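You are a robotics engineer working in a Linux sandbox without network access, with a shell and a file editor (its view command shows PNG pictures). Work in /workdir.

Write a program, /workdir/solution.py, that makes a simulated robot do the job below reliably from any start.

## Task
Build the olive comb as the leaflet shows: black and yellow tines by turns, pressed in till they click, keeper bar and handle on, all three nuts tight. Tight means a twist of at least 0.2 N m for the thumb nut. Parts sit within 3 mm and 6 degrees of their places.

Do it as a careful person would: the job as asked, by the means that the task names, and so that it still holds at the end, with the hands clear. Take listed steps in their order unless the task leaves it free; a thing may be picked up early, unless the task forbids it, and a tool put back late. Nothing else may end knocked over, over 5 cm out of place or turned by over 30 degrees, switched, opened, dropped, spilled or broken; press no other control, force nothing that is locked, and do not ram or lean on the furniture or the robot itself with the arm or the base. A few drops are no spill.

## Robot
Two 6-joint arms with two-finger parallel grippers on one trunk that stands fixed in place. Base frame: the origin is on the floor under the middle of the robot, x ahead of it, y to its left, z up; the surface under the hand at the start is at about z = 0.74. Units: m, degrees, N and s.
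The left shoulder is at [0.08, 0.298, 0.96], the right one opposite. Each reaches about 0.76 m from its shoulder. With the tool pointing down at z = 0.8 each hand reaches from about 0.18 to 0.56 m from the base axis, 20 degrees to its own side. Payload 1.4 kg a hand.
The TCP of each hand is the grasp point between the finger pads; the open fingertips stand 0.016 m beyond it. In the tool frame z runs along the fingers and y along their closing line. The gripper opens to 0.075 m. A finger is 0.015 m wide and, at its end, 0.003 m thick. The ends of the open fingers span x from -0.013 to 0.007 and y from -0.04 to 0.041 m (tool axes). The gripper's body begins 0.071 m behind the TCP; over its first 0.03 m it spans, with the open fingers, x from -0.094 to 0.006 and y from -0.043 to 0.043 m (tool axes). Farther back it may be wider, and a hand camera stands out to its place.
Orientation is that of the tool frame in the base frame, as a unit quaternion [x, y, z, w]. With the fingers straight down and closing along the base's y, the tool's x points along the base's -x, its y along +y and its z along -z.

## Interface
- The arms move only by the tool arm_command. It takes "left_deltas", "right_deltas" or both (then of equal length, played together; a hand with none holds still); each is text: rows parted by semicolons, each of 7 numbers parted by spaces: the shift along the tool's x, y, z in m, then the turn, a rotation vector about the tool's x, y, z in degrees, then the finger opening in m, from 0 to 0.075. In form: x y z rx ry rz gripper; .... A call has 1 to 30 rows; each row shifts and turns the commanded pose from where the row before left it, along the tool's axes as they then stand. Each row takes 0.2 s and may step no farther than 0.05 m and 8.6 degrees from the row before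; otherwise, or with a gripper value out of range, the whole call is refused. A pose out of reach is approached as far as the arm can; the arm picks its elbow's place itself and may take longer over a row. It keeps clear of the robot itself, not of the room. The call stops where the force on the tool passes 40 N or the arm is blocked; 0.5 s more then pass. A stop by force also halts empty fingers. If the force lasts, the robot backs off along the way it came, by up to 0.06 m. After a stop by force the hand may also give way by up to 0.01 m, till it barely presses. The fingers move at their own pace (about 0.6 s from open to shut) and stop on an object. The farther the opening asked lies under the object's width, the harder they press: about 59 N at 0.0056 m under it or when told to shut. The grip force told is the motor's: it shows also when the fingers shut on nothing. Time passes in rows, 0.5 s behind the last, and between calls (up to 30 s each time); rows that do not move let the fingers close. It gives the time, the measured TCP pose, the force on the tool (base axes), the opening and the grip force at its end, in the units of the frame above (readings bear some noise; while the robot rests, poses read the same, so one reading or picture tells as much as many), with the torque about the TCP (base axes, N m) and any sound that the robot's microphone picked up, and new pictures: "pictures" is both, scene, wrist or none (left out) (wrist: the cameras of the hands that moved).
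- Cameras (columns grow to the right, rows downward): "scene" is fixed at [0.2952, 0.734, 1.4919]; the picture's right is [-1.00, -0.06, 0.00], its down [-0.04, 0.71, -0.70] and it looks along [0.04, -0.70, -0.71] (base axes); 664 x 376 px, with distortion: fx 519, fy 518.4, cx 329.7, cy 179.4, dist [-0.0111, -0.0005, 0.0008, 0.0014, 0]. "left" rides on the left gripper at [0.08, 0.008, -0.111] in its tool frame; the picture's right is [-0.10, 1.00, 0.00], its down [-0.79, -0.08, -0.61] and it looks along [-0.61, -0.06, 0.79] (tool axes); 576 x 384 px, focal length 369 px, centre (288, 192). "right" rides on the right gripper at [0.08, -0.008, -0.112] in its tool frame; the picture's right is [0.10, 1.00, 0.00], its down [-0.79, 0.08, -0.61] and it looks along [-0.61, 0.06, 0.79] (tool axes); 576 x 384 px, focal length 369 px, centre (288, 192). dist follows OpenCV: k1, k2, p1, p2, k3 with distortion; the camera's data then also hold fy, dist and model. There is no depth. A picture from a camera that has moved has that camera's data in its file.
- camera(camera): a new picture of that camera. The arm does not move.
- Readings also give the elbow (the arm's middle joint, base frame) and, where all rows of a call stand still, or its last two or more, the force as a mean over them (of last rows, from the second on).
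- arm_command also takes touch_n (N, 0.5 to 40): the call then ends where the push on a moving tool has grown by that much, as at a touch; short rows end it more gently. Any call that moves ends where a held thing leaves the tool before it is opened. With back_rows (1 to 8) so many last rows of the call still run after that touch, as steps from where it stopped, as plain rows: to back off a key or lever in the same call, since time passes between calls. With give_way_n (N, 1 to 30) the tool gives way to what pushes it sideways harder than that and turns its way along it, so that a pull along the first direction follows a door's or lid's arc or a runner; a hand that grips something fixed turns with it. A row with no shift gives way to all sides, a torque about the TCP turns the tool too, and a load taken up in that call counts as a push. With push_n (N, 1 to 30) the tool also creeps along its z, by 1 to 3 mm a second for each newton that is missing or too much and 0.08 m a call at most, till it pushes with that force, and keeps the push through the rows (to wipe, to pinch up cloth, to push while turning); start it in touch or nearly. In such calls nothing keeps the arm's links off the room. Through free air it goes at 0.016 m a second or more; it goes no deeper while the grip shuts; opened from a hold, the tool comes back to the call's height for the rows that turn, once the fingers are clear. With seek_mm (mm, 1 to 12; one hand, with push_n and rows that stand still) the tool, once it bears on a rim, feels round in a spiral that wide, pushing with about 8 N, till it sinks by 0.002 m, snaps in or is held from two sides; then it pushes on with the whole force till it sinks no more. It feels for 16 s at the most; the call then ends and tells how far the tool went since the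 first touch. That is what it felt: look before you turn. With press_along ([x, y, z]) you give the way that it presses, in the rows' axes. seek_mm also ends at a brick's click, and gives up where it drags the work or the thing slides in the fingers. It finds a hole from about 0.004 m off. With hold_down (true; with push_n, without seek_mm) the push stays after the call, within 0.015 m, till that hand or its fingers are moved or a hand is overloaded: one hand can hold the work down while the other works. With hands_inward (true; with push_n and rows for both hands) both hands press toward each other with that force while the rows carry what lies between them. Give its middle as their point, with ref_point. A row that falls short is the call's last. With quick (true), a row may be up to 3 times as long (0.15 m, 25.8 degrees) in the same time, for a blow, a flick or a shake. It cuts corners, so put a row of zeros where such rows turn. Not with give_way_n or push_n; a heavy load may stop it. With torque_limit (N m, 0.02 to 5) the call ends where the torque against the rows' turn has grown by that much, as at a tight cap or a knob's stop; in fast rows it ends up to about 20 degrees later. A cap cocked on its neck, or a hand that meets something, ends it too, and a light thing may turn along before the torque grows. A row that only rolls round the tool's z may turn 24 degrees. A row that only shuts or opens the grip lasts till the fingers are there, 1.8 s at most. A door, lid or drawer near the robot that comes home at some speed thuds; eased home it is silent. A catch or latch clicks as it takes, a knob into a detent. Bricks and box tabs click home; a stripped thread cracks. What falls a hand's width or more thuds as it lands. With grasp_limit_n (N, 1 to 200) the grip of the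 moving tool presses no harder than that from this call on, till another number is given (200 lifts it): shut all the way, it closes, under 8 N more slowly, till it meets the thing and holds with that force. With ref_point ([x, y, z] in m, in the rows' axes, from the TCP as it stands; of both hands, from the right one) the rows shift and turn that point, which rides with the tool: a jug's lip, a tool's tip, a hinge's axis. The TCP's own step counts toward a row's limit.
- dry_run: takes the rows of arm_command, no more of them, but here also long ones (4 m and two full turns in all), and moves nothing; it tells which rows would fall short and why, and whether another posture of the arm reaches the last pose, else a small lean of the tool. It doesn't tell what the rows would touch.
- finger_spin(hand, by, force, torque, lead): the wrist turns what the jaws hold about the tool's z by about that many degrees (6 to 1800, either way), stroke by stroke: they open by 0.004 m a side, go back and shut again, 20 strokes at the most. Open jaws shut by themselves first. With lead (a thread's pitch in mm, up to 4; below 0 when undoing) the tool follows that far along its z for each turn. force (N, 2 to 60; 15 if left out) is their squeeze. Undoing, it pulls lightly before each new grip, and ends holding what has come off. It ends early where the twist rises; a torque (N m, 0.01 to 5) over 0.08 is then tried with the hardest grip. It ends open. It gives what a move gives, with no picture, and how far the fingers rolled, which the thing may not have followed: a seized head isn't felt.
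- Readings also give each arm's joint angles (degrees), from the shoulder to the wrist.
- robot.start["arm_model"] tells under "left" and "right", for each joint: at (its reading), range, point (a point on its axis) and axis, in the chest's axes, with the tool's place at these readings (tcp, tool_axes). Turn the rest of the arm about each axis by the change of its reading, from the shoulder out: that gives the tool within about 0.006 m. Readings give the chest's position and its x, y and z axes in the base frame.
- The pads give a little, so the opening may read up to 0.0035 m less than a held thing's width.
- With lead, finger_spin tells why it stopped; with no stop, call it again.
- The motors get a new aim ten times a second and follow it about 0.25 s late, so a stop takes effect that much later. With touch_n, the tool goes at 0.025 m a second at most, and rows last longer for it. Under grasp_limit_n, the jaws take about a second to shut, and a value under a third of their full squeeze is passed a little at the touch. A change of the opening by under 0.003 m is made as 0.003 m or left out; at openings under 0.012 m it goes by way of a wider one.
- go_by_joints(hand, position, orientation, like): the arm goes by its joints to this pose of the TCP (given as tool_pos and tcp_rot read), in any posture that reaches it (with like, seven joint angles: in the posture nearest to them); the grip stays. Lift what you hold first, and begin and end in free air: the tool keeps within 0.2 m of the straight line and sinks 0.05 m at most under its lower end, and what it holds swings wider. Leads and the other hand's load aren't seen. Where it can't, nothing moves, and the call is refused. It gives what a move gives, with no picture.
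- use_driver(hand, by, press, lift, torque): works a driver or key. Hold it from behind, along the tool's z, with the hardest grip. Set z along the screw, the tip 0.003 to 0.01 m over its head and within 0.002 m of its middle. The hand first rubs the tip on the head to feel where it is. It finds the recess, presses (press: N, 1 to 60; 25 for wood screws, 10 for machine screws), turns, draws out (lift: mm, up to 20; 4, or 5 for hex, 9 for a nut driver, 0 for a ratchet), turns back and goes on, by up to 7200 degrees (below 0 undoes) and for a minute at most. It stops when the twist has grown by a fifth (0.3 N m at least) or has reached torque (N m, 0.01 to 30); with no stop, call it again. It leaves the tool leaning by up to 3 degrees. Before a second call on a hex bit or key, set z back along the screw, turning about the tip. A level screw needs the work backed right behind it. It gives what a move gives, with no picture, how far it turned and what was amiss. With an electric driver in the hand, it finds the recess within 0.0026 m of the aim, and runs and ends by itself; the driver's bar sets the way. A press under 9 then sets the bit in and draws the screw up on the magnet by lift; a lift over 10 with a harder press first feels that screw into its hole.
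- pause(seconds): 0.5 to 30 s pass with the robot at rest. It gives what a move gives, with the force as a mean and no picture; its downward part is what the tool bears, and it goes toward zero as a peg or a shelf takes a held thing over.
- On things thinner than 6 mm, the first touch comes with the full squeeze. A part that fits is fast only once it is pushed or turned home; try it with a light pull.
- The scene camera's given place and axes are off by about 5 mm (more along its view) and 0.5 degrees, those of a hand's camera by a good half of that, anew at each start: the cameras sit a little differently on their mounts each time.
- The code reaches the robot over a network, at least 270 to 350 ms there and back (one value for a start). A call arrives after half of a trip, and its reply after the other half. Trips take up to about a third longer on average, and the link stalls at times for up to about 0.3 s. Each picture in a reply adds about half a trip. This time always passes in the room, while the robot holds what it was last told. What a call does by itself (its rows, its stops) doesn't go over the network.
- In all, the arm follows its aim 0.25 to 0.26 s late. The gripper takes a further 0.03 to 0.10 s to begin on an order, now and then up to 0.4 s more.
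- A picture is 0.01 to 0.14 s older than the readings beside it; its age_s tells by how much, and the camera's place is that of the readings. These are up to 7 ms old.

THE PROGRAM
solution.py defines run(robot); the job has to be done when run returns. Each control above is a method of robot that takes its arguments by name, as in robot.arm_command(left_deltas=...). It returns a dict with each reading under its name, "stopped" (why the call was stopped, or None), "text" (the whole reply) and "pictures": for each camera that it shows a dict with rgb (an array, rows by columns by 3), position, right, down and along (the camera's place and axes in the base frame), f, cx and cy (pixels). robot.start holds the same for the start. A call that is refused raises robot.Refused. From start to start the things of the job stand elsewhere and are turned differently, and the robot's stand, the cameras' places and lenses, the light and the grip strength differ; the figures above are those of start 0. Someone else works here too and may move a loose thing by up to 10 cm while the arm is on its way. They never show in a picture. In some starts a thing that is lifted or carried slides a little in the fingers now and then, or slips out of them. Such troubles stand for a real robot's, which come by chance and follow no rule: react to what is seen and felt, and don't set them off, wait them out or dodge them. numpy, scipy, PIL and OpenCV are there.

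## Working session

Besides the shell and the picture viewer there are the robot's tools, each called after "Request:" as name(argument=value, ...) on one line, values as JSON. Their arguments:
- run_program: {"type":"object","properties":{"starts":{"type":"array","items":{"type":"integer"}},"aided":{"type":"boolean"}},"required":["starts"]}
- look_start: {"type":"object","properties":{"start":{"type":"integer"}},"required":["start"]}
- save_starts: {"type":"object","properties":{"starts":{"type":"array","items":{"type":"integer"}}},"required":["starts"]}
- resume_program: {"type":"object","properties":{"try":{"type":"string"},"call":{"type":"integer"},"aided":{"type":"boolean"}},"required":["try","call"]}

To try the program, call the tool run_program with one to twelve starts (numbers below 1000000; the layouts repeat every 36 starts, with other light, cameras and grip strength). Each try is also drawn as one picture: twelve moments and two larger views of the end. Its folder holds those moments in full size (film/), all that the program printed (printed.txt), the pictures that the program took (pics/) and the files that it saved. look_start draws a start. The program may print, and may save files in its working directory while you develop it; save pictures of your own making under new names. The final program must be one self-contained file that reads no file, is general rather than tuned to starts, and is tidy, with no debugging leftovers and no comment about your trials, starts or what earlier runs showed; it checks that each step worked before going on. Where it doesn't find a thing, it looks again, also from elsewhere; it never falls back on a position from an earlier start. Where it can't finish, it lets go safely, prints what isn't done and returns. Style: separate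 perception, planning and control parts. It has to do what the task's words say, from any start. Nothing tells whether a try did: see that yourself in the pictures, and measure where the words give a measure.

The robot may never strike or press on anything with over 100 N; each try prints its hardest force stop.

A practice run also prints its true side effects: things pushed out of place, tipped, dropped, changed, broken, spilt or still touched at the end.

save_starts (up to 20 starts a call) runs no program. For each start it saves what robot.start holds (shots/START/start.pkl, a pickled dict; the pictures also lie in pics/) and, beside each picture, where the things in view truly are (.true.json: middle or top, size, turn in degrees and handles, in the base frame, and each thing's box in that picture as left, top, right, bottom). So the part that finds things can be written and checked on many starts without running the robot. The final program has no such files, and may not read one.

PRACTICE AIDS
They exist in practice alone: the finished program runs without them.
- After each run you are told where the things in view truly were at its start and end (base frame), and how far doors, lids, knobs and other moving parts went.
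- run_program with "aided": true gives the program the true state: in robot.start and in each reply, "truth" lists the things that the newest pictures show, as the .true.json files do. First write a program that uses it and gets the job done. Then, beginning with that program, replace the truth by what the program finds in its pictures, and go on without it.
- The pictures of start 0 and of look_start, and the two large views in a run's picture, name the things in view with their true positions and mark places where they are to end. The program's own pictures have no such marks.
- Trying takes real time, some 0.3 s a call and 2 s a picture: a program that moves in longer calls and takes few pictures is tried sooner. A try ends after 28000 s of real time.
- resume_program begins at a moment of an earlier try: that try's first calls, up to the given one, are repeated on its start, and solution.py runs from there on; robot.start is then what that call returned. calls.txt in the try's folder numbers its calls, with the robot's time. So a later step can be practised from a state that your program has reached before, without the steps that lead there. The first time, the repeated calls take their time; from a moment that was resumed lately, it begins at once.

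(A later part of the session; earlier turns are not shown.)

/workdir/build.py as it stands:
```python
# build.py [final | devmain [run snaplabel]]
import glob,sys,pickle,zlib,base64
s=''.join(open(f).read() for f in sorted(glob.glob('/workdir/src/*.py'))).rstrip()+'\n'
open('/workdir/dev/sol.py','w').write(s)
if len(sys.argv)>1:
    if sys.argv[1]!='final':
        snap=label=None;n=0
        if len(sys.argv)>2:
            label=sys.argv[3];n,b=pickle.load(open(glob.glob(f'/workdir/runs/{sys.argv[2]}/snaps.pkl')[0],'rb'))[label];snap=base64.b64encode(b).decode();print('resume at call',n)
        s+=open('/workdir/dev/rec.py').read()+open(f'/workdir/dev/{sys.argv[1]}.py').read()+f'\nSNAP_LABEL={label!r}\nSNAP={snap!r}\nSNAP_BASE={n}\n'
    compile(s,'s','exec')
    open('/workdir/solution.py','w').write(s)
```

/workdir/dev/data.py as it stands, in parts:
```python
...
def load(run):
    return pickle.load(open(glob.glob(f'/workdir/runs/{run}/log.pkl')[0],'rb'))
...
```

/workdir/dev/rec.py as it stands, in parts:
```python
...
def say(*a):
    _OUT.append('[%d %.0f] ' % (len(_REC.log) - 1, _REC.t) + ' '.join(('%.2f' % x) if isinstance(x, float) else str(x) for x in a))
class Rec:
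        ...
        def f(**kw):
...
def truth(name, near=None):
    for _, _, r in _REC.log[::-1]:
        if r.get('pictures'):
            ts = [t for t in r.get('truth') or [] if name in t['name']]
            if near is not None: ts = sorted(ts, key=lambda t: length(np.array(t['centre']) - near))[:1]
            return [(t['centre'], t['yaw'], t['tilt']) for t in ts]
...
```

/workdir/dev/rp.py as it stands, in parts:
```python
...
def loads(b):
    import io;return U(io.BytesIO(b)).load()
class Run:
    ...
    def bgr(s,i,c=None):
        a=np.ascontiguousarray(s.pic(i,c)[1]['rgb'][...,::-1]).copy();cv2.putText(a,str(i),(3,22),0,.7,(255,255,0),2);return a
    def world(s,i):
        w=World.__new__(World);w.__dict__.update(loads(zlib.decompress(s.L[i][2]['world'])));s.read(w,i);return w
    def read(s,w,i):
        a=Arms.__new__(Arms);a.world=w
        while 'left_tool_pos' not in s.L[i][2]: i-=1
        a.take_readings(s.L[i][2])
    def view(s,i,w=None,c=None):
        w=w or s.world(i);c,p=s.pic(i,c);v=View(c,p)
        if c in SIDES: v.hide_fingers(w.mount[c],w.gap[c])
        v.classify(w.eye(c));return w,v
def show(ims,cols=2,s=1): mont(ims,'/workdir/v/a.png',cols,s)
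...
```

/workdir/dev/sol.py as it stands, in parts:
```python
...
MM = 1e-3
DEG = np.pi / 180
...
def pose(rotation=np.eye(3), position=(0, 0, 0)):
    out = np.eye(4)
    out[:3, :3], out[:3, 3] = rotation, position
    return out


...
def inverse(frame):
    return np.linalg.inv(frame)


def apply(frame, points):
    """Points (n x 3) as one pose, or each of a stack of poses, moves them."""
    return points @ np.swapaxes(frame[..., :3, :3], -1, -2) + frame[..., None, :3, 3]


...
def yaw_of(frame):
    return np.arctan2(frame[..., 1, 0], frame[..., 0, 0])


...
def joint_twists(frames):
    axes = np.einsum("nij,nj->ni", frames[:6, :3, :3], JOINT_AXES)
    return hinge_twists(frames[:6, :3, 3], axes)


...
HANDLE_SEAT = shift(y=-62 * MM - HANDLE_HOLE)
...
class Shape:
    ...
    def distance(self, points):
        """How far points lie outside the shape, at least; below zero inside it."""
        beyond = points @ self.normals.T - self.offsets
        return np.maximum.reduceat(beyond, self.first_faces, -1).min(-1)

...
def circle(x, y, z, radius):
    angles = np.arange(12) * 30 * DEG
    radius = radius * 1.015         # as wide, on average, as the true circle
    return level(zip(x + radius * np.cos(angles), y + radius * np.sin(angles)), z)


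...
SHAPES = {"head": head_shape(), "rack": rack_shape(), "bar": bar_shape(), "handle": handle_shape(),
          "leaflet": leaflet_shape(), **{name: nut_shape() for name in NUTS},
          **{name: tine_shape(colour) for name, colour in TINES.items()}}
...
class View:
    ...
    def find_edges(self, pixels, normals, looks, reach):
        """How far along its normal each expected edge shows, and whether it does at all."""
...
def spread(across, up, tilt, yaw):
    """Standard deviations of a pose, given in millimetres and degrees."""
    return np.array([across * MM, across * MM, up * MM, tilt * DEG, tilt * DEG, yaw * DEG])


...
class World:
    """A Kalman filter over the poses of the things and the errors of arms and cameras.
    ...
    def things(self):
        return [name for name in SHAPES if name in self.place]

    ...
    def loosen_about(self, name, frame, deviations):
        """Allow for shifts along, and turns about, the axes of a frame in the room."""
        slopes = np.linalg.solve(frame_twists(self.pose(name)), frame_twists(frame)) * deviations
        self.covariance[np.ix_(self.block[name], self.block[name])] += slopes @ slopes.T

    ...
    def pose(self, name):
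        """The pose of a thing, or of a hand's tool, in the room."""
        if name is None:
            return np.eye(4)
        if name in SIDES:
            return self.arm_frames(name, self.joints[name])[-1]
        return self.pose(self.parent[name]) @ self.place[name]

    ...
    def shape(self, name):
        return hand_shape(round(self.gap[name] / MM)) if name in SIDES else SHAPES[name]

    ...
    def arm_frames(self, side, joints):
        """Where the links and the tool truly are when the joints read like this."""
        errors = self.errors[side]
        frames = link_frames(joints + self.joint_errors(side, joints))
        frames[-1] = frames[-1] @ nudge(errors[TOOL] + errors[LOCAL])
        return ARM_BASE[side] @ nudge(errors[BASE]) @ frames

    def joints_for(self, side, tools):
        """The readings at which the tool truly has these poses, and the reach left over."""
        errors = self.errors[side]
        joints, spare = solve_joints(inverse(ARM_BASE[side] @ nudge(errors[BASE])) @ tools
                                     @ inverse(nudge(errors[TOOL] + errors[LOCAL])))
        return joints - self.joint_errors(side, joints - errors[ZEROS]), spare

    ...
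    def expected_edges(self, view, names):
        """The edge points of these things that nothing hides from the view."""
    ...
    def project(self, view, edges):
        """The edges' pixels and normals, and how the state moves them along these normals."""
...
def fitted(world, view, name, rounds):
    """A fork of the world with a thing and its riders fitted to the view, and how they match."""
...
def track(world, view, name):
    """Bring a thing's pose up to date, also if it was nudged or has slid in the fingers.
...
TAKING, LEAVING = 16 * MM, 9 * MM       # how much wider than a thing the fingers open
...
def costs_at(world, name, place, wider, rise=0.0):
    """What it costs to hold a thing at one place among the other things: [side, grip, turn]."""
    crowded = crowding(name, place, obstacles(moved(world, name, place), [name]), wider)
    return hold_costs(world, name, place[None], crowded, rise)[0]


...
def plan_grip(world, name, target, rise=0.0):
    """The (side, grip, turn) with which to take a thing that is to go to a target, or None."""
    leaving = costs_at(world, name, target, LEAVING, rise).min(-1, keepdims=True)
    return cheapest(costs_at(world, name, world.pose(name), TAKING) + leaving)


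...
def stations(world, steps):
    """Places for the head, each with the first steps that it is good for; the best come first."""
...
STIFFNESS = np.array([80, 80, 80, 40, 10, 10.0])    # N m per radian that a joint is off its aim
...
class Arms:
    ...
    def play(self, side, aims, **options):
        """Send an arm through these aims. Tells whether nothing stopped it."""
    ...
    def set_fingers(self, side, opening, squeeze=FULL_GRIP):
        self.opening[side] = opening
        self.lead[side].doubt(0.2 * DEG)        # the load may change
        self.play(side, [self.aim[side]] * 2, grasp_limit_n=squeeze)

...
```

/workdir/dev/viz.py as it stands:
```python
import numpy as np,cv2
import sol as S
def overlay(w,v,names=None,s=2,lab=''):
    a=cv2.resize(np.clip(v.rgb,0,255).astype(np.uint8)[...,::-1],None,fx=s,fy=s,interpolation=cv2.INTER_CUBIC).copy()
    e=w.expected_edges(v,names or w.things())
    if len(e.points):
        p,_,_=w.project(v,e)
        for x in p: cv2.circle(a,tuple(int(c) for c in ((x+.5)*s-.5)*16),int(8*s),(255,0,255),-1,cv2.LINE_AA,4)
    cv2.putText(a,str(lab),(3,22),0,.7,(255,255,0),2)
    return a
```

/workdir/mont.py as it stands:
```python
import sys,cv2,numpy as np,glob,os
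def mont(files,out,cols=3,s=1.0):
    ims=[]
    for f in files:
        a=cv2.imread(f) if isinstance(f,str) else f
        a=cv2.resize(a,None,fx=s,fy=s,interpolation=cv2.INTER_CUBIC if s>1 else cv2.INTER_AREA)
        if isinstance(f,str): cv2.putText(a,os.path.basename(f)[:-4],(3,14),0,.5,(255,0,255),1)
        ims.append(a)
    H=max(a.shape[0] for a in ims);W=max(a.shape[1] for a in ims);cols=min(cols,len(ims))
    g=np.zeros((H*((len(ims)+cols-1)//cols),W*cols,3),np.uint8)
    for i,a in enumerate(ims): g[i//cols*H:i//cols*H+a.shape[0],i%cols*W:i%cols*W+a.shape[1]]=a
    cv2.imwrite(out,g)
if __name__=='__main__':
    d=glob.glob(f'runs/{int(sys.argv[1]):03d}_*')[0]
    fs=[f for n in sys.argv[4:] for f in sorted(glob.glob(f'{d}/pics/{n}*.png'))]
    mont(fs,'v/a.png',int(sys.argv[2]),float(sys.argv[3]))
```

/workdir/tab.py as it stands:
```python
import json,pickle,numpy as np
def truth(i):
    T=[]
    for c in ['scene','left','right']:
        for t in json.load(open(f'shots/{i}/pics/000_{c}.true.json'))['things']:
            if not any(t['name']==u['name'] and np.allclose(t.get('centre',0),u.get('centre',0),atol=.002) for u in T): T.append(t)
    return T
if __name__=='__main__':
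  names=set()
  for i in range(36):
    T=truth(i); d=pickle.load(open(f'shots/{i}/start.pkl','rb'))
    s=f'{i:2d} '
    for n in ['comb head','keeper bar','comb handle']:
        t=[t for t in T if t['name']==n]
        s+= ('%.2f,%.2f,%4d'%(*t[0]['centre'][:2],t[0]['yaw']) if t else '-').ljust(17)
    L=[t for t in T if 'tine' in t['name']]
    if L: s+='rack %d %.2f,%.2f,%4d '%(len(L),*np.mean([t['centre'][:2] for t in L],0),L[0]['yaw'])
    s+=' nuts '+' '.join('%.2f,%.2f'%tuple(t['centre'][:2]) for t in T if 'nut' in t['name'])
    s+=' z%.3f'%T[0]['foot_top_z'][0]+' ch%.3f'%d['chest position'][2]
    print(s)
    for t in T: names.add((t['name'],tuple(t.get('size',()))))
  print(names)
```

View /workdir/v/a.png

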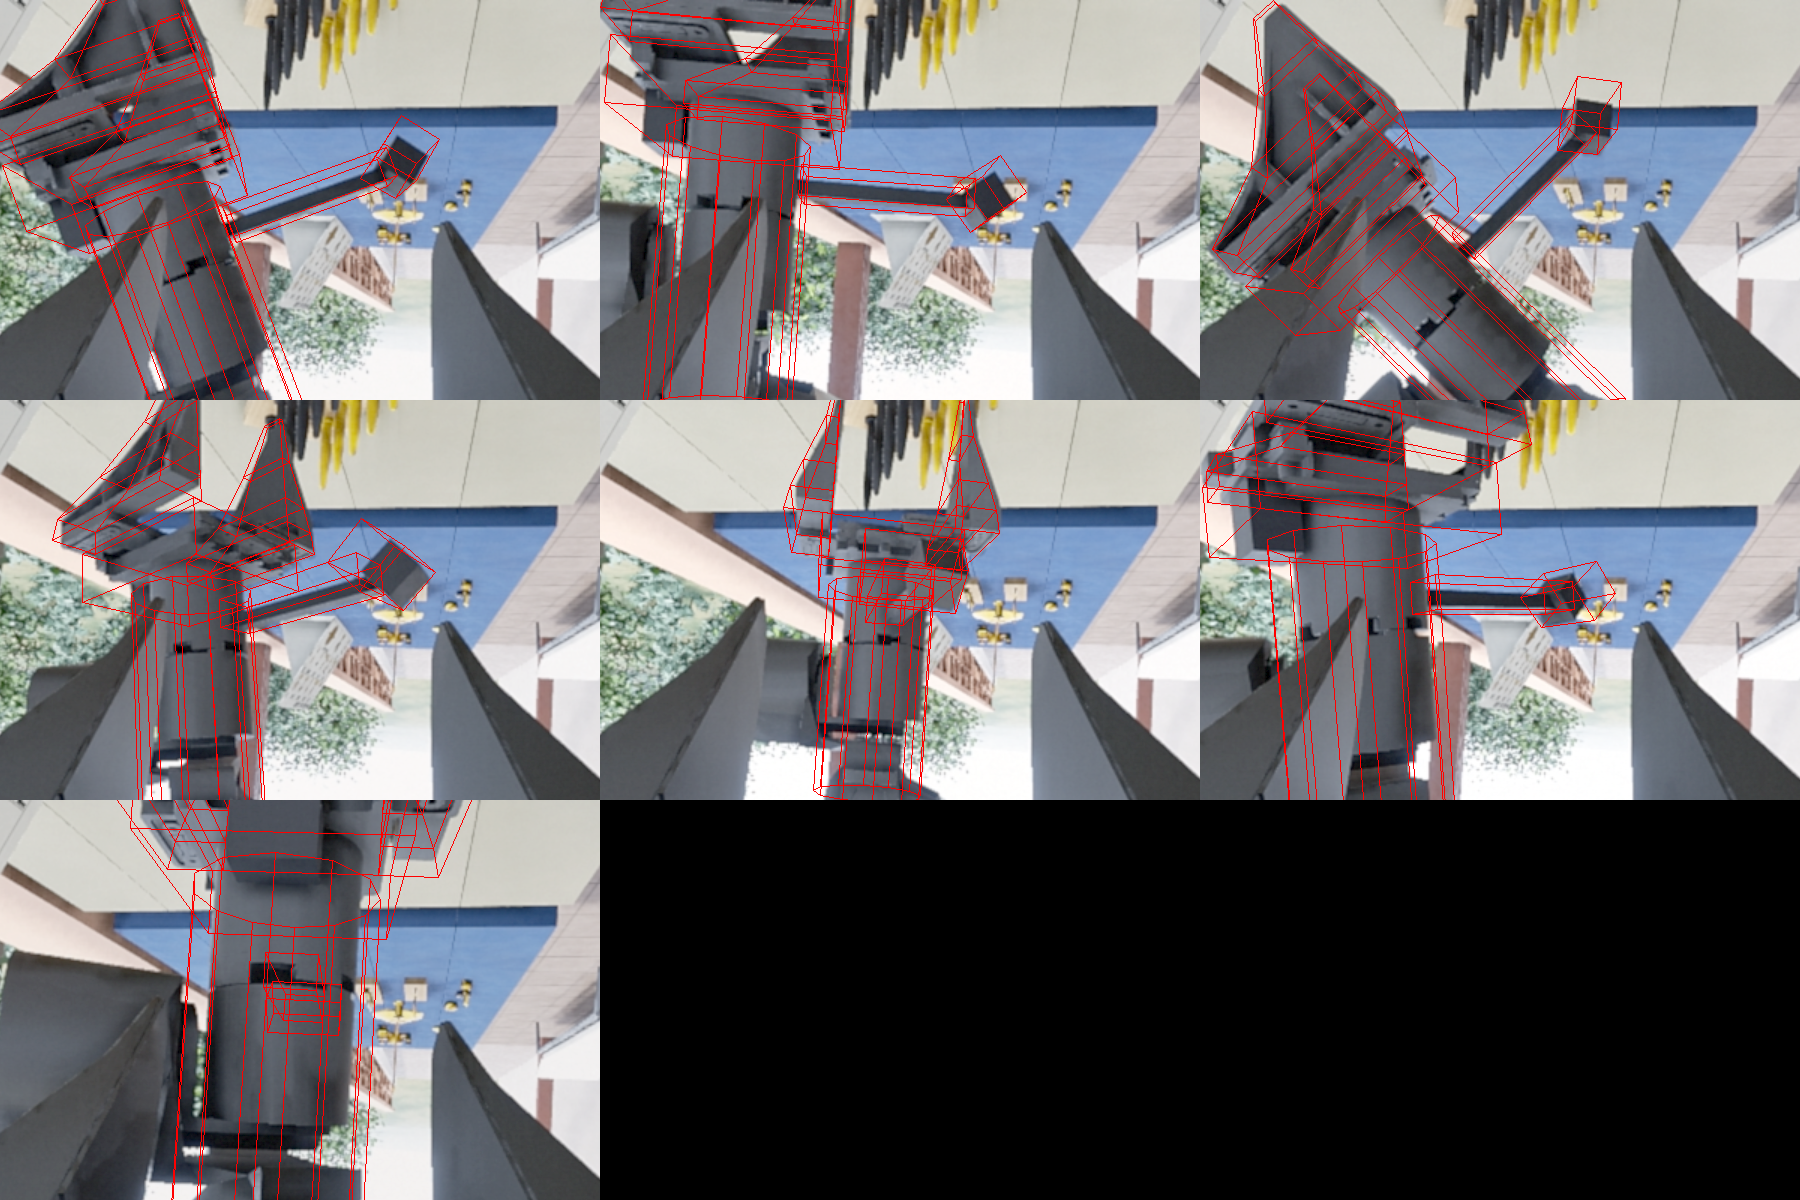

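```bash
cd /workdir/dev && export OMP_NUM_THREADS=1 && cat >> rp.py <<'E'
def snap(run,label):
    n,b=pickle.load(open(f'/workdir/runs/{run}/snaps.pkl','rb'))[label];w,a,j=loads(zlib.decompress(b));W=World.__new__(World);W.__dict__.update(w);return W,a,j
E
cat > t1.py <<'E'
from rp import *
R=Run('012_start20')
w=R.world(367)
for i in (361,362,363,366,401,402,403,404):
    w=R.world(367 if i<400 else 407);R.read(w,i)
    sh=w.shape('right');T=inverse(w.pose('right'))
    out=[]
    for n in w.things():
        if n=='nut 2':continue
        p=apply(T@w.pose(n),SHAPES[n].cloud);d=sh.distance(p);k=d.argmin();out.append((round(d[k]/MM,1),n,(p[k]/MM).round()))
    print(i,sorted(out,key=lambda x:x[0])[:3],w.joints_for('right',w.pose('right'))[1])
w,a,j=snap('012_start11','handle')
print(w.table,w.pose('head')[:2,3],yaw_of(w.pose('head'))/DEG)
steps=j['steps']
for st,sv in stations(w,steps): print(st[:2,3],yaw_of(st)/DEG,len(sv),plan_grip(w,'head',st))
print(np.isfinite(costs_at(w,'head',w.pose('head'),TAKING)).sum((1,2)),np.isfinite(costs_at(w,'handle',w.pose('handle'),TAKING)).sum((1,2)),np.isfinite(costs_at(w,'handle',w.pose('head')@HANDLE_SEAT,LEAVING)).sum((1,2)))
print(w.pose('handle'))
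E
python t1.py
```

```text
361 [(np.float64(1.3), 'black tine 6', array([  8., -13., -42.])), (np.float64(15.4), 'yellow tine 3', array([101., -37., -94.])), (np.float64(17.4), 'head', array([24., -1., 29.]))] 0.003203652072196528
362 [(np.float64(0.2), 'black tine 6', array([  7., -14., -47.])), (np.float64(13.4), 'yellow tine 3', array([ 99., -35., -93.])), (np.float64(14.1), 'black tine 4', array([ 78., -34., -96.]))] 0.00445774459419368
363 [(np.float64(-0.3), 'black tine 6', array([  6., -14., -41.])), (np.float64(8.5), 'head', array([ 9.,  4., 16.])), (np.float64(8.8), 'yellow tine 3', array([ 91., -31., -94.]))] 0.0036950621155136254
366 [(np.float64(-0.8), 'black tine 6', array([  4., -14., -38.])), (np.float64(8.4), 'head', array([10.,  5., 22.])), (np.float64(9.5), 'yellow tine 3', array([ 89., -31., -94.]))] 0.003907287720500863
401 [(np.float64(1.3), 'black tine 6', array([  8., -18., -36.])), (np.float64(15.7), 'yellow tine 3', array([ 95., -38., -96.])), (np.float64(17.1), 'black tine 4', array([ 90., -38., -83.]))] 0.03640428561061376
402 [(np.float64(-0.0), 'black tine 6', array([  6., -15., -39.])), (np.float64(12.5), 'yellow tine 3', array([  94.,  -34., -100.])), (np.float64(14.1), 'black tine 4', array([ 92., -35., -85.]))] 0.03545411507377855
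403 [(np.float64(-0.1), 'black tine 6', array([  6., -14., -41.])), (np.float64(12.2), 'yellow tine 3', array([  93.,  -34., -103.])), (np.float64(12.4), 'black tine 4', array([ 92., -32., -87.]))] 0.03630332914471651
404 [(np.float64(-2.6), 'black tine 5', array([  3., -17., -75.])), (np.float64(0.6), 'black tine 6', array([  0., -12., -33.])), (np.float64(3.8), 'yellow tine 5', array([ 10., -14., -47.]))] 0.03694865609264725
(array([ 0.18, -0.47]), array([0.85, 0.41])) [ 0.45 -0.06] -102.86506709782148
[ 0.45 -0.06] -102.86506709782148 2 (np.int64(0), np.int64(4), np.int64(0))
[ 0.38 -0.03] -140.0 2 (np.int64(0), np.int64(4), np.int64(0))
[ 0.4  -0.03] -130.0 2 (np.int64(0), np.int64(4), np.int64(0))
[ 0.4  -0.01] -140.0 2 (np.int64(0), np.int64(4), np.int64(0))
[ 0.36 -0.05] -149.99999999999997 2 (np.int64(0), np.int64(4), np.int64(0))
[0.34 0.01] -140.0 2 (np.int64(0), np.int64(4), np.int64(0))
[ 0.45 -0.06] -102.86506709782148 1 (np.int64(0), np.int64(4), np.int64(0))
[ 0.46 -0.07] -109.99999999999999 1 (np.int64(0), np.int64(4), np.int64(0))
[ 0.44 -0.05] -109.99999999999999 1 (np.int64(0), np.int64(4), np.int64(0))
[ 0.46 -0.09] -109.99999999999999 1 (np.int64(0), np.int64(4), np.int64(0))
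[ 0.42 -0.05] -109.99999999999999 1 (np.int64(0), np.int64(4), np.int64(0))
[ 0.4  -0.03] -109.99999999999999 1 (np.int64(0), np.int64(4), np.int64(0))
[11 11] [0 0] [12 17]
[[ 1.   -0.01  0.    0.85]
 [ 0.01  1.   -0.   -0.22]
 [-0.    0.    1.    0.74]
 [ 0.    0.    0.    1.  ]]
```

```bash
cd /workdir/dev && export OMP_NUM_THREADS=1 && grep -h "handle" ../runs/012_start*/out.txt ../runs/011_start*/out.txt| grep "recog\|track" | cut -c1-100; cd ..; python tab.py | cut -c1-220; cd dev; head -30 ../runs/012_start11/out.txt | sed 's/bias.*F/F/' | cut -c1-120
```

```text
[17 40]   recognise right handle True 0/0 20/25 [ 838.8 -221.   740. ] [0.  0.  0.6] arm [0.4 0.1 0.
[29 65]   recognise right handle True 78/90 [ 380.3 -339.7  740. ] [-0.   0.   0.3] arm [-0.6  0.6  
[15 31]   recognise right handle False [0. 0. 0.] [0. 0. 0.] arm [0. 0. 0.]
[17 34]   recognise right handle False [0. 0. 0.] [0. 0. 0.] arm [0. 0. 0.]
[21 42]   recognise right handle False [0. 0. 0.] [0. 0. 0.] arm [0. 0. 0.]
[23 44]   recognise right handle False [0. 0. 0.] [0. 0. 0.] arm [0. 0. 0.]
[27 52]   recognise right handle True 83/94 [ 446.4 -294.3  740. ] [-0.   0.  -0.8] arm [-0.5  0.5  
[13 27]   recognise right handle True 82/94 [ 482.1 -208.6  740. ] [-0.   0.  -6.7] arm [-0.8  0.2  
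[19 46]   recognise right handle True 20/26 [ 836.9 -208.8  740. ] [-0.   0.  -0.2] arm [0.9 0.1 0.1
[29 66]   recognise right handle True 77/89 [ 380.1 -338.8  740. ] [-0.   0.   0.3] arm [-0.6  0.5  
[17 34]   recognise right handle False [0. 0. 0.] [0. 0. 0.] arm [0. 0. 0.]
[19 36]   recognise right handle False 10/30 [0. 0. 0.] [0. 0. 0.] arm [0. 0. 0.]
[23 44]   recognise right handle False [0. 0. 0.] [0. 0. 0.] arm [0. 0. 0.]
[25 47]   recognise right handle False [0. 0. 0.] [0. 0. 0.] arm [0. 0. 0.]
[29 54]   recognise right handle True 82/96 [ 447.  -295.6  740. ] [-0.   0.  -0.6] arm [-0.3  0.5  
[13 27]   recognise right handle True 82/93 [ 482.3 -207.3  740. ] [-0.   0.  -6.4] arm [-0.6 -0.1  
 0 0.46,0.05, -94   0.28,-0.25, -79  0.42,-0.25, -25  rack 11 0.31,0.27, -93  nuts 0.62,-0.10 0.47,-0.41 z0.740 ch0.960
 1 0.48,-0.09, -83  0.29,-0.37, -92  0.35,-0.24,   2  rack 11 0.41,0.24, -60  nuts 0.61,-0.27 0.40,-0.41 z0.740 ch0.960
 2 0.48,-0.20,-165  0.33,-0.48, -82  0.48,-0.45,  27  rack 11 0.53,0.10,-103  nuts 0.62,-0.40 0.50,-0.61 z0.740 ch0.960
 3 0.61,0.00, -88   0.34,-0.24, 105  0.44,-0.07,  -9  rack 11 0.46,0.20,-107  nuts 0.64,-0.25 0.56,-0.32 z0.740 ch0.960
 4 0.55,-0.10, -92  0.36,-0.17, -99  0.45,-0.18,  -7  rack 11 0.45,0.22, -67  nuts 0.67,-0.32 0.55,-0.40 z0.740 ch0.960
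 5 0.49,0.24,  94   0.32,-0.16, -83  0.46,-0.24,  -9  rack 11 0.30,0.21, -88  nuts 0.55,-0.23 0.64,-0.28 z0.740 ch0.960
 6 0.60,0.02,-175   0.40,-0.28, -90  0.51,-0.28,-135  rack 11 0.47,0.27,-112  nuts 0.55,-0.08 0.73,-0.32 z0.740 ch0.960
 7 0.60,0.14,-101   0.34,-0.21,  88  0.48,-0.06, 179  rack 12 0.45,0.21, -89  nuts 0.48,-0.30 z0.740 ch0.960
 8 0.62,0.05, -89   0.42,-0.12, -86  0.50,-0.20,  10  rack 11 0.45,0.26, -79  nuts 0.70,-0.26 0.59,-0.36 z0.740 ch0.960
 9 0.69,0.17,  90   0.43,-0.16, -89  0.55,-0.24, 178  rack 11 0.50,0.26, -55  nuts 0.67,-0.22 0.60,-0.17 z0.740 ch0.960
10 0.62,0.12, -85   0.39,-0.12, -91  0.49,-0.22, 145  rack 11 0.45,0.24, -89  nuts 0.65,-0.15 0.62,-0.22 z0.740 ch0.960
11 0.42,-0.05,-100  0.24,-0.28,-103  0.34,-0.35, 169  rack 11 0.43,0.28,-119  nuts 0.51,-0.32 0.54,-0.40 z0.740 ch0.960
12 0.66,-0.10,  78  0.41,-0.28, -83  0.49,-0.36,   3  rack 11 0.44,0.18, -61  nuts 0.66,-0.31 0.54,-0.39 z0.740 ch0.960
13 0.55,-0.17, -86  0.31,-0.37, -74  0.39,-0.34,   0  rack 11 0.39,0.22,-101  nuts 0.45,-0.40 0.45,-0.30 z0.740 ch0.960
14 0.65,-0.11, -90  0.43,-0.47, -96  0.60,-0.42,  24  rack 11 0.48,0.07, -86  nuts 0.73,-0.41 0.69,-0.50 z0.740 ch0.960
15 0.60,0.05,  95   0.32,-0.20,  96  0.49,-0.28, -21  rack 11 0.43,0.28, -88  nuts 0.76,-0.23 0.58,-0.21 z0.740 ch0.960
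16 0.55,-0.04,  83  0.34,-0.19, -68  0.44,-0.29,   0  rack 11 0.43,0.27, -68  nuts 0.52,-0.31 0.52,-0.43 z0.740 ch0.960
17 0.54,0.08, -93   0.27,-0.26, -90  0.40,-0.17, -21  rack 11 0.38,0.21, -70  nuts 0.53,-0.21 0.43,-0.35 z0.740 ch0.960
18 0.68,0.13,  95   0.42,-0.31,  92  0.60,-0.19,   3  rack 11 0.50,0.17,-124  nuts 0.53,-0.19 0.71,-0.31 z0.740 ch0.960
19 0.54,0.19, -95   0.29,-0.20, -86  0.53,-0.15,  -5  rack 11 0.32,0.27, -73  nuts 0.52,-0.33 0.40,-0.23 z0.740 ch0.960
20 0.63,-0.02, -86  0.39,-0.30, -77  0.48,-0.20,  -6  rack 11 0.45,0.29,-109  nuts 0.60,-0.27 0.61,-0.33 z0.740 ch0.960
21 0.58,0.02,-108   0.33,-0.19,  92  0.40,-0.30,  -1  rack 11 0.39,0.18, -77  nuts 0.57,-0.30 0.54,-0.38 z0.740 ch0.960
22 0.61,-0.03,-103  0.34,-0.25, -91  0.44,-0.13, 144  rack 11 0.53,0.31, -79  nuts 0.58,-0.35 0.57,-0.42 z0.740 ch0.960
23 0.64,-0.00,  93  0.46,-0.26, -92  0.53,-0.27,   6  rack 11 0.46,0.18, -77  nuts 0.68,-0.23 0.67,-0.40 z0.740 ch0.960
24 0.59,-0.03, 161  0.45,-0.31, -68  0.61,-0.25, 169  rack 11 0.47,0.21, -72  nuts 0.73,-0.35 0.62,-0.38 z0.740 ch0.960
25 0.44,0.18, -96   0.27,-0.18,  96  0.42,-0.19, -37  rack 11 0.31,0.20, -91  nuts 0.52,-0.23 0.50,-0.33 z0.740 ch0.960
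26 0.56,0.04, -92   0.36,-0.22,  84  0.50,-0.22,-127  rack 11 0.39,0.25, -79  nuts 0.69,-0.15 0.57,-0.34 z0.740 ch0.960
27 0.41,0.12, 176   0.24,-0.13, -78  0.33,-0.05,-174  rack 11 0.45,0.39,-111  nuts 0.56,-0.15 0.46,-0.13 z0.740 ch0.960
28 0.54,-0.01, -94  0.32,-0.22, -90  0.47,-0.28,-116  rack 11 0.49,0.32,-123  nuts 0.69,-0.26 0.61,-0.30 z0.740 ch0.960
29 0.56,0.10, -83   0.34,-0.17, -77  0.47,-0.28,  36  rack 11 0.37,0.35, -96  nuts 0.71,-0.20 0.57,-0.29 z0.740 ch0.960
30 0.62,-0.01, -85  0.40,-0.35,-102  0.48,-0.24,  -2  rack 11 0.48,0.25, -94  nuts 0.73,-0.31 0.63,-0.22 z0.740 ch0.960
31 0.55,0.11,  97   0.38,-0.18,  85  0.56,-0.17,   6  rack 11 0.41,0.18, -86  nuts 0.68,-0.29 0.62,-0.25 z0.740 ch0.960
32 0.74,-0.06, -87  0.44,-0.35, -78  0.57,-0.18,  28  rack 11 0.50,0.16, -85  nuts 0.66,-0.29 0.67,-0.42 z0.740 ch0.960
33 0.62,0.22,  80   0.36,-0.14, -81  0.56,-0.06,  -9  rack 11 0.45,0.37, -82  nuts 0.51,-0.20 0.68,-0.21 z0.740 ch0.960
34 0.59,0.08,  92   0.34,-0.21, 102  0.46,-0.09, -12  rack 11 0.45,0.28, -89  nuts 0.61,-0.12 0.77,-0.21 z0.740 ch0.960
35 0.52,0.13, -89   0.32,-0.13,  95  0.39,-0.13,   4  rack 11 0.35,0.33, -79  nuts 0.45,-0.13 0.47,-0.22 z0.740 ch0.960
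{('keeper bar', (0.32, 0.024, 0.012)), ('short tine', (0.016, 0.016, 0.077)), ('thumb nut', (0.027, 0.027, 0.017)), ('tine board', (0.224, 0.096, 0.016)), ('comb head', (0.32, 0.104, 0.053)), ('comb handle', (0.026, 0.18
[1 3]     travel l [350. 300. 970.] lean 0 miss [-0.4 -1.4 -1. ] F [-4.1, 0.5, -2.6] gap 75.1
[3 7]     travel l [ 200.  500. 1000.] lean 0 miss [-0.2  1.3  0.3] F [1.4, 0.8, 0.4] gap 75.1
[4 10]     travel r [ 350. -300.  970.] lean 0 miss [ 0.1 -1.3 -1.4] F [-3.3, -2.4, -4.5] gap 75.1
[6 14]     travel r [ 200. -500. 1000.] lean 0 miss [3.  0.6 0.7] F [4.2, -4.2, 1.9] gap 75.1
[8 20]     travel r [386. -87. 933.] lean 12 miss [ 2.1 -2.6  0.1] F [-0.1, -0.6, 0.9] gap 75.1
[9 20]   recognise right head True 453/489 [20.9 -7.  -0. ] [ 0.   0.  -3.2] arm [-13.9  -6.3  -4.2]
[10 24]     travel r [ 437. -118.  899.] lean 12 miss [-1.5  0.7 -0.3] F [-11.2, -5.2, -2.6] gap 75.1
[11 24]   track right head True 421/463 [-1.8 -3.4  0. ] [-0.   0.   2.2] arm [-0.2  2.3  0.9]
[12 30]     travel r [384. -40. 899.] lean 12 miss [-0.2 -0.1  0.2] F [7.5, 4.9, 1.4] gap 75.1
[13 30]   track right head True 508/581 [-1.5 -2.8 -0. ] [0.  0.  1.3] arm [-1.8  0.4 -0.5]
[14 34]     travel r [ 235. -286.  950.] lean 12 miss [ 0.9 -0.4  0.8] F [-1.2, 0.5, -0.7] gap 75.1
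[15 34]   recognise right bar True 263/264 [ 215.3 -275.4  740. ] [-0.   0.  77.8] arm [-1.6 -2.  -2.2]
[16 40]     travel r [ 530. -216. 1012.] lean 36 miss [-1.3 -0.4 -0.6] F [-2.5, -0.8, -1.2] gap 75.1
[17 40]   recognise right handle True 0/0 20/25 [ 838.8 -221.   740. ] [0.  0.  0.6] arm [0.4 0.1 0. ]
[18 43]     travel r [ 445. -418.  933.] lean 12 miss [2.2 1.7 1.1] F [-1.2, 0.0, 0.2] gap 75.1
[19 43]   recognise right nut 1 True 26/30 [ 509.4 -451.9  740. ] [-0.  0. -0.] arm [0.1 0.  0.2]
[20 46]     travel r [ 432. -305.  933.] lean 12 miss [ 0.9 -2.3 -0.8] F [-1.2, 1.1, -2.1] gap 75.1
[21 46]   recognise right nut 2 True 29/29 [ 517.3 -391.2  740. ] [-0.  0. -0.] arm [-0.1  0.   0.1]
[22 48]     travel r [ 432. -305.  933.] lean 12 miss [0.3 1.6 0.2] F [-1.9, -1.6, -3.2] gap 75.1
[23 48]   recognise right nut 3 True 29/31 [ 496.5 -314.6  740. ] [0. 0. 0.] arm [-0.1 -0.  -0. ]
[24 55]     travel r [ 200. -500. 1000.] lean 0 miss [-1.1  0.7 -0.9] F [4.5, -6.1, 3.3] gap 75.1
[25 58]     travel l [386. 300. 946.] lean 0 miss [-1.4 -0.1 -1.2] F [-3.4, 0.5, -2.2] gap 75.1
[26 58]   recognise left rack True 456/475 [426.8 283.5 740. ] [   0.    -0.  -119.3] arm [-3.7  0.2  1.5]
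[27 63]     travel l [384. 240. 899.] lean 12 miss [0.5 1.6 2.1] F [2.0, 0.2, 0.6] gap 75.1
[28 63]   track left rack True 414/449 [-0.   2.8 -0. ] [0.  0.  1.8] arm [ 1.8 -2.8  0.2]
[29 68]     travel l [391. 334. 899.] lean 12 miss [ 1.  -2.5 -0.1] F [-7.3, -1.1, -0.8] gap 75.1
[30 68]   track left rack True 531/562 [ 0.3  2.3 -0. ] [ 0.   0.  -1.2] arm [ 0.9 -0.8 -0. ]
[31 73]     travel l [376. -59. 899.] lean 12 miss [-0.1  1.8 -0.9] F [-2.2, 4.6, -0.1] gap 75.1
[32 73]   track left head True 489/595 487/594 [ 2.9  6.8 -0. ] [ 0. -0.  0.] arm [-10.8   6.3  -3.4]
[32 73] SNAP surveyed
```

```bash
cd /workdir/dev && export OMP_NUM_THREADS=1 && cat > t1.py <<'E'
from rp import *
for run,side,end in (('012_start11','right',366),('012_start11','left',488),('012_start20','left',350),('012_start13','right',394)):
    R=Run(run);w=R.world(end+1);print(run,side,'lean',np.arccos(-w.pose(side)[2,2])/DEG)
    for i in range(end-14,end+3):
        n,k,r=R.L[i]
        if n!='arm_command':continue
        R.read(w,i);T=w.pose(side)
        print(i,len(k[side+'_deltas'].split(';')),'T' if 'torque_limit' in k else ' ',r['time'],(T[:3,3]/MM).round(1),'yaw %.1f'%(np.arctan2(T[1,1],T[0,1])/DEG),r[side+'_contact_force'],r[side+'_ft_torque'],r[side+'_finger_gap'],r[side+'_gripper_force'])
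E
python t1.py | cut -c1-130 | awk 'NR<=16 || /T|012/'; cat > t2.py <<'E'
from rp import *
ims=[]
for run,i,n in (('012_start16',61,'head'),('012_start11',371,'nut 2'),('012_start16',45,'head'),('012_start11',17,'handle')):
    R=Run(run);w,v=R.view(i)
    if n!='handle':
        t,m=fitted(w,v,n,2);print(m)
        e=t.expected_edges(v,[n]);p,nr,_=t.project(v,e);o,f=v.find_edges(p,nr,e.looks,1.8+1.5*e.slack);ok=f&(abs(o)<1+e.slack)
        print({int(l):(int(ok[e.looks==l].sum()),int(f[e.looks==l].sum()),int((e.looks==l).sum())) for l in np.unique(e.looks)})
    a=cv2.resize(R.bgr(i),None,fx=1.5,fy=1.5)
    if n!='handle':
        for x,k in zip(p,ok): cv2.circle(a,tuple(((x+.5)*1.5).astype(int)),1,(0,255,0) if k else (255,0,0),-1)
    ims.append(a[:380])
show(ims,2,1)
E
python t2.py;  grep "^\[371" ../runs/012_start11/out.txt
```

```text
012_start11 right lean 39.80347914661491
352 8   895.4 [ 421.2 -205.6  800.9] yaw -161.4 [-3.1, -1.4, -0.1] [0.06, -0.04, -0.06] 0.0357 0.0
353 9   898.4 [ 432.6 -237.4  841.1] yaw -161.2 [-4.1, 1.1, -0.3] [0.0, -0.09, -0.02] 0.0357 0.1
355 10   903.1 [ 420.5 -206.6  800.7] yaw -162.0 [0.9, 0.4, 1.0] [-0.02, 0.03, 0.05] 0.0357 0.0
356 2   904.4 [ 420.  -205.3  800.3] yaw -162.0 [0.3, -0.5, 0.7] [-0.07, -0.02, 0.04] 0.0357 0.1
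357 2   906.3 [ 419.5 -204.2  799.2] yaw -162.2 [1.6, -1.2, -0.5] [-0.02, -0.02, 0.02] 0.0265 12.4
358 16 T 912.8 [ 409.3 -197.4  799.4] yaw 78.6 [-1.5, -2.4, 0.3] [-0.11, 0.05, 0.08] 0.0265 13.4
359 2   914.3 [ 409.3 -197.3  799.4] yaw 78.7 [-2.2, -1.5, 0.0] [-0.06, -0.02, 0.09] 0.0354 0.1
360 8   916.8 [ 419.1 -203.2  799.9] yaw -162.0 [-8.7, -0.2, 1.4] [0.07, -0.01, -0.03] 0.0354 0.1
361 2   918.7 [ 417.9 -203.2  800.7] yaw -161.7 [-3.6, -0.4, 0.0] [0.11, 0.0, -0.07] 0.0265 14.9
362 16 T 925.2 [ 412.4 -197.3  800.9] yaw 79.0 [0.0, -0.7, 1.4] [-0.12, 0.01, 0.09] 0.0265 16.0
363 2   926.6 [ 412.3 -197.6  801.2] yaw 78.0 [-1.8, -0.6, 0.4] [-0.04, 0.01, 0.02] 0.0354 0.0
364 8   929.1 [ 419.7 -202.8  799.2] yaw -161.8 [-8.6, 0.9, 1.3] [0.06, -0.06, -0.05] 0.0354 0.1
365 2   931.0 [ 420.6 -203.9  799.3] yaw -162.0 [0.1, -0.9, 1.5] [-0.05, 0.11, -0.03] 0.0269 14.0
366 16 T 932.7 [ 419.  -204.3  798.9] yaw -178.1 [-0.9, -0.1, 1.1] [0.15, 0.05, 0.01] 0.0269 13.7
368 2   934.8 [ 419.3 -205.2  799.2] yaw -178.2 [-0.6, 0.4, 0.8] [-0.02, 0.0, -0.02] 0.0357 0.1
012_start11 left lean 48.1716042820532
480 16 T 1244.9 [485.8  83.2 799. ] yaw -27.9 [-15.7, 3.2, -0.4] [0.03, -0.11, 0.09] 0.0265 14.2
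484 16 T 1257.0 [485.   83.3 799.4] yaw -28.1 [-13.1, 2.0, 0.4] [-0.04, -0.05, 0.22] 0.0265 14.7
488 16 T 1264.9 [480.4  79.  799.5] yaw 77.2 [-2.1, 0.1, 1.0] [0.02, -0.13, -0.01] 0.0265 10.2
012_start20 left lean 0.5780323521579072
342 16 T 813.3 [364.9 -38.5 798.9] yaw -77.9 [2.9, -3.6, -1.2] [-0.19, 0.05, 0.08] 0.0269 13.2
346 16 T 825.7 [362.  -38.6 800.9] yaw -78.5 [5.9, -7.8, -2.2] [0.1, 0.19, 0.14] 0.0264 13.2
350 16 T 833.7 [363.6 -40.1 800.8] yaw 20.7 [-2.7, 2.9, -0.1] [0.1, 0.04, -0.13] 0.0265 11.7
012_start13 right lean 0.6670937361760245
386 16 T 929.0 [ 430.8 -153.9  800.6] yaw -7.5 [-2.6, 0.3, -0.9] [-0.18, -0.28, 0.12] 0.0264 14.8
390 16 T 940.3 [ 431.5 -153.3  801.4] yaw -7.3 [7.9, 0.7, -2.0] [-0.02, 0.22, 0.19] 0.0264 11.2
394 16 T 949.7 [ 430.7 -151.1  801.5] yaw 69.6 [-2.2, 0.6, -1.5] [-0.01, 0.05, -0.11] 0.0264 9.5
Match(expected=137, shown=83)
{0: (24, 55, 58), 8: (19, 20, 20), 9: (42, 43, 53)}
Match(expected=45, shown=0)
{1: (0, 0, 38), 8: (0, 0, 7)}
Match(expected=601, shown=386)
{0: (108, 126, 151), 8: (57, 61, 113), 9: (214, 258, 334)}
[371 944]   track right nut 2 False 0/45 0/45 [0. 0. 0.] [-0.  0.  0.] arm [0. 0. 0.]
[371 944] TROUBLE the nut 2 is not where it was
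[371 944] SNAP trouble372
[371 944] > find_again nut 2
```

View /workdir/v/a.png

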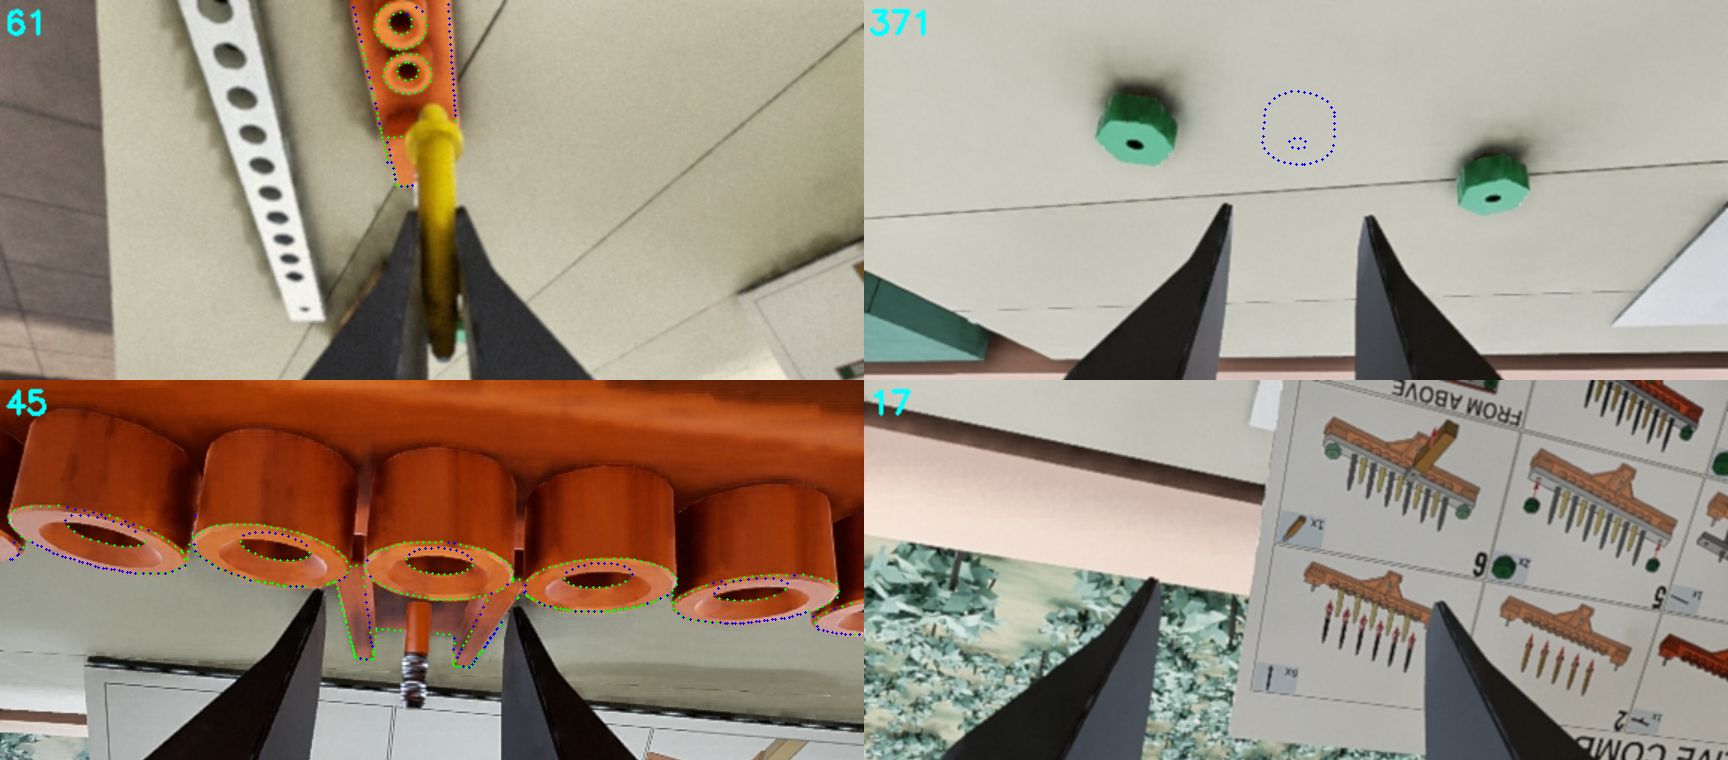

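```bash
cd /workdir && cat > dev/x5.py <<'E'
def main(job, rec, label):
    w, a = job.world, job.arms
    side = 'right'; name = job.steps[0].name
    def rep(tag):
        T = w.pose(side); r = a.reply
        say(tag, (T[:3,3]/MM).round(1), 'yaw %.1f' % (np.arctan2(T[1,1],T[0,1])/DEG), r[side+'_contact_force'], r[side+'_ft_torque'], 'lag', ((a.aim[side]-w.joints[side])/DEG).round(2), r[side+'_finger_gap'])
    def look():
        v = a.view(side); w.loosen_about('head', w.pose(name), spread(1.5,0,0,4)); track(w, v, 'head'); say(truth('nut', w.pose(name)[:3, 3]), truth('bar'))
    def ahead(force, torque):
        frames = w.arm_frames(side, w.joints[side]); p = w.pose(name)[:3,3]; f = np.array([0,0,-force])
        return joint_twists(frames).T @ np.r_[f, np.cross(p, f) + [0,0,-torque]] / STIFFNESS
    look()
    a.set_fingers(side, 0); rep('grip')
    for tq in (0.0, 0.3, 0.5, 0.5, 0.5, 0.5, 0.5, 0.5, None, 0.7, 0.7, 0.7, 0.7, None, 0.9, 0.9, 0.9, None, -0.2, -0.3, -0.4, -0.4, -0.5, -0.5, -0.6, -0.6, -0.6, -0.6, None):
        if tq is None: look(); continue
        base = w.joints[side]; d = ahead(15, tq); d0 = ahead(15, 0)
        a.play(side, [base + s*d0 for s in (0.3,0.6,1)] + [base + d0 + s*(d-d0) for s in (0.3,0.6,1,1)]); rep('tq %.1f' % tq)
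        q = w.joints[side]; a.play(side, [a.aim[side] + s*(q-a.aim[side]) for s in (0.4,0.8,1)]); rep('     relaxed')
E
python build.py x5 012_start13 "snug nut 2"
```

```text
resume at call 394
```

Request:
resume_program(try="012_start13", call=394, aided=true)

```text
start 13: the program ran to its end; ended at 1053 s after 56 calls; force stops 0; side effects: comb nut1 is still touched; picture: runs/014_start13/film.png
truly, at the start (base frame, m): comb head middle [0.547, -0.166, 0.767], turned -86.0 degrees; keeper bar middle [0.306, -0.369, 0.746], turned -74.0 degrees; comb handle middle [0.39, -0.338, 0.753], turned 0.0 degrees; long tine middle [0.425, 0.308, 0.794], turned -101.0 degrees; long tine middle [0.418, 0.273, 0.794], turned -101.0 degrees; long tine middle [0.411, 0.237, 0.794], turned -101.0 degrees; long tine middle [0.404, 0.202, 0.794], turned -101.0 degrees; long tine middle [0.398, 0.167, 0.794], turned -101.0 degrees; long tine middle [0.391, 0.131, 0.794], turned -101.0 degrees; short tine middle [0.374, 0.299, 0.783], turned -101.0 degrees; short tine middle [0.367, 0.264, 0.783], turned -101.0 degrees; short tine middle [0.361, 0.229, 0.783], turned -101.0 degrees; short tine middle [0.354, 0.193, 0.783], turned -101.0 degrees; short tine middle [0.347, 0.158, 0.783], turned -101.0 degrees; thumb nut middle [0.45, -0.396, 0.748], turned 12.0 degrees; thumb nut middle [0.446, -0.303, 0.748], turned 14.0 degrees
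truly, at the end (base frame, m): comb head middle [0.323, -0.05, 0.773], turned -57.0 degrees; keeper bar middle [0.352, -0.032, 0.776], turned 123.0 degrees; comb handle middle [0.39, -0.338, 0.753], turned 0.0 degrees; long tine middle [0.41, -0.113, 0.804], turned -161.0 degrees; long tine middle [0.388, -0.079, 0.804], turned -162.0 degrees; long tine middle [0.366, -0.046, 0.804], turned -162.0 degrees; long tine middle [0.344, -0.012, 0.804], turned -147.0 degrees; long tine middle [0.322, 0.021, 0.804], turned -146.0 degrees; long tine middle [0.3, 0.054, 0.804], turned -147.0 degrees; short tine middle [0.398, -0.097, 0.794], turned -161.0 degrees; short tine middle [0.376, -0.063, 0.794], turned -161.0 degrees; short tine middle [0.354, -0.03, 0.794], turned -147.0 degrees; short tine middle [0.332, 0.003, 0.794], turned -146.0 degrees; short tine middle [0.31, 0.037, 0.794], turned -146.0 degrees; thumb nut middle [0.45, -0.396, 0.748], turned 12.0 degrees; thumb nut middle [0.432, -0.15, 0.791], turned -13.0 degrees
```

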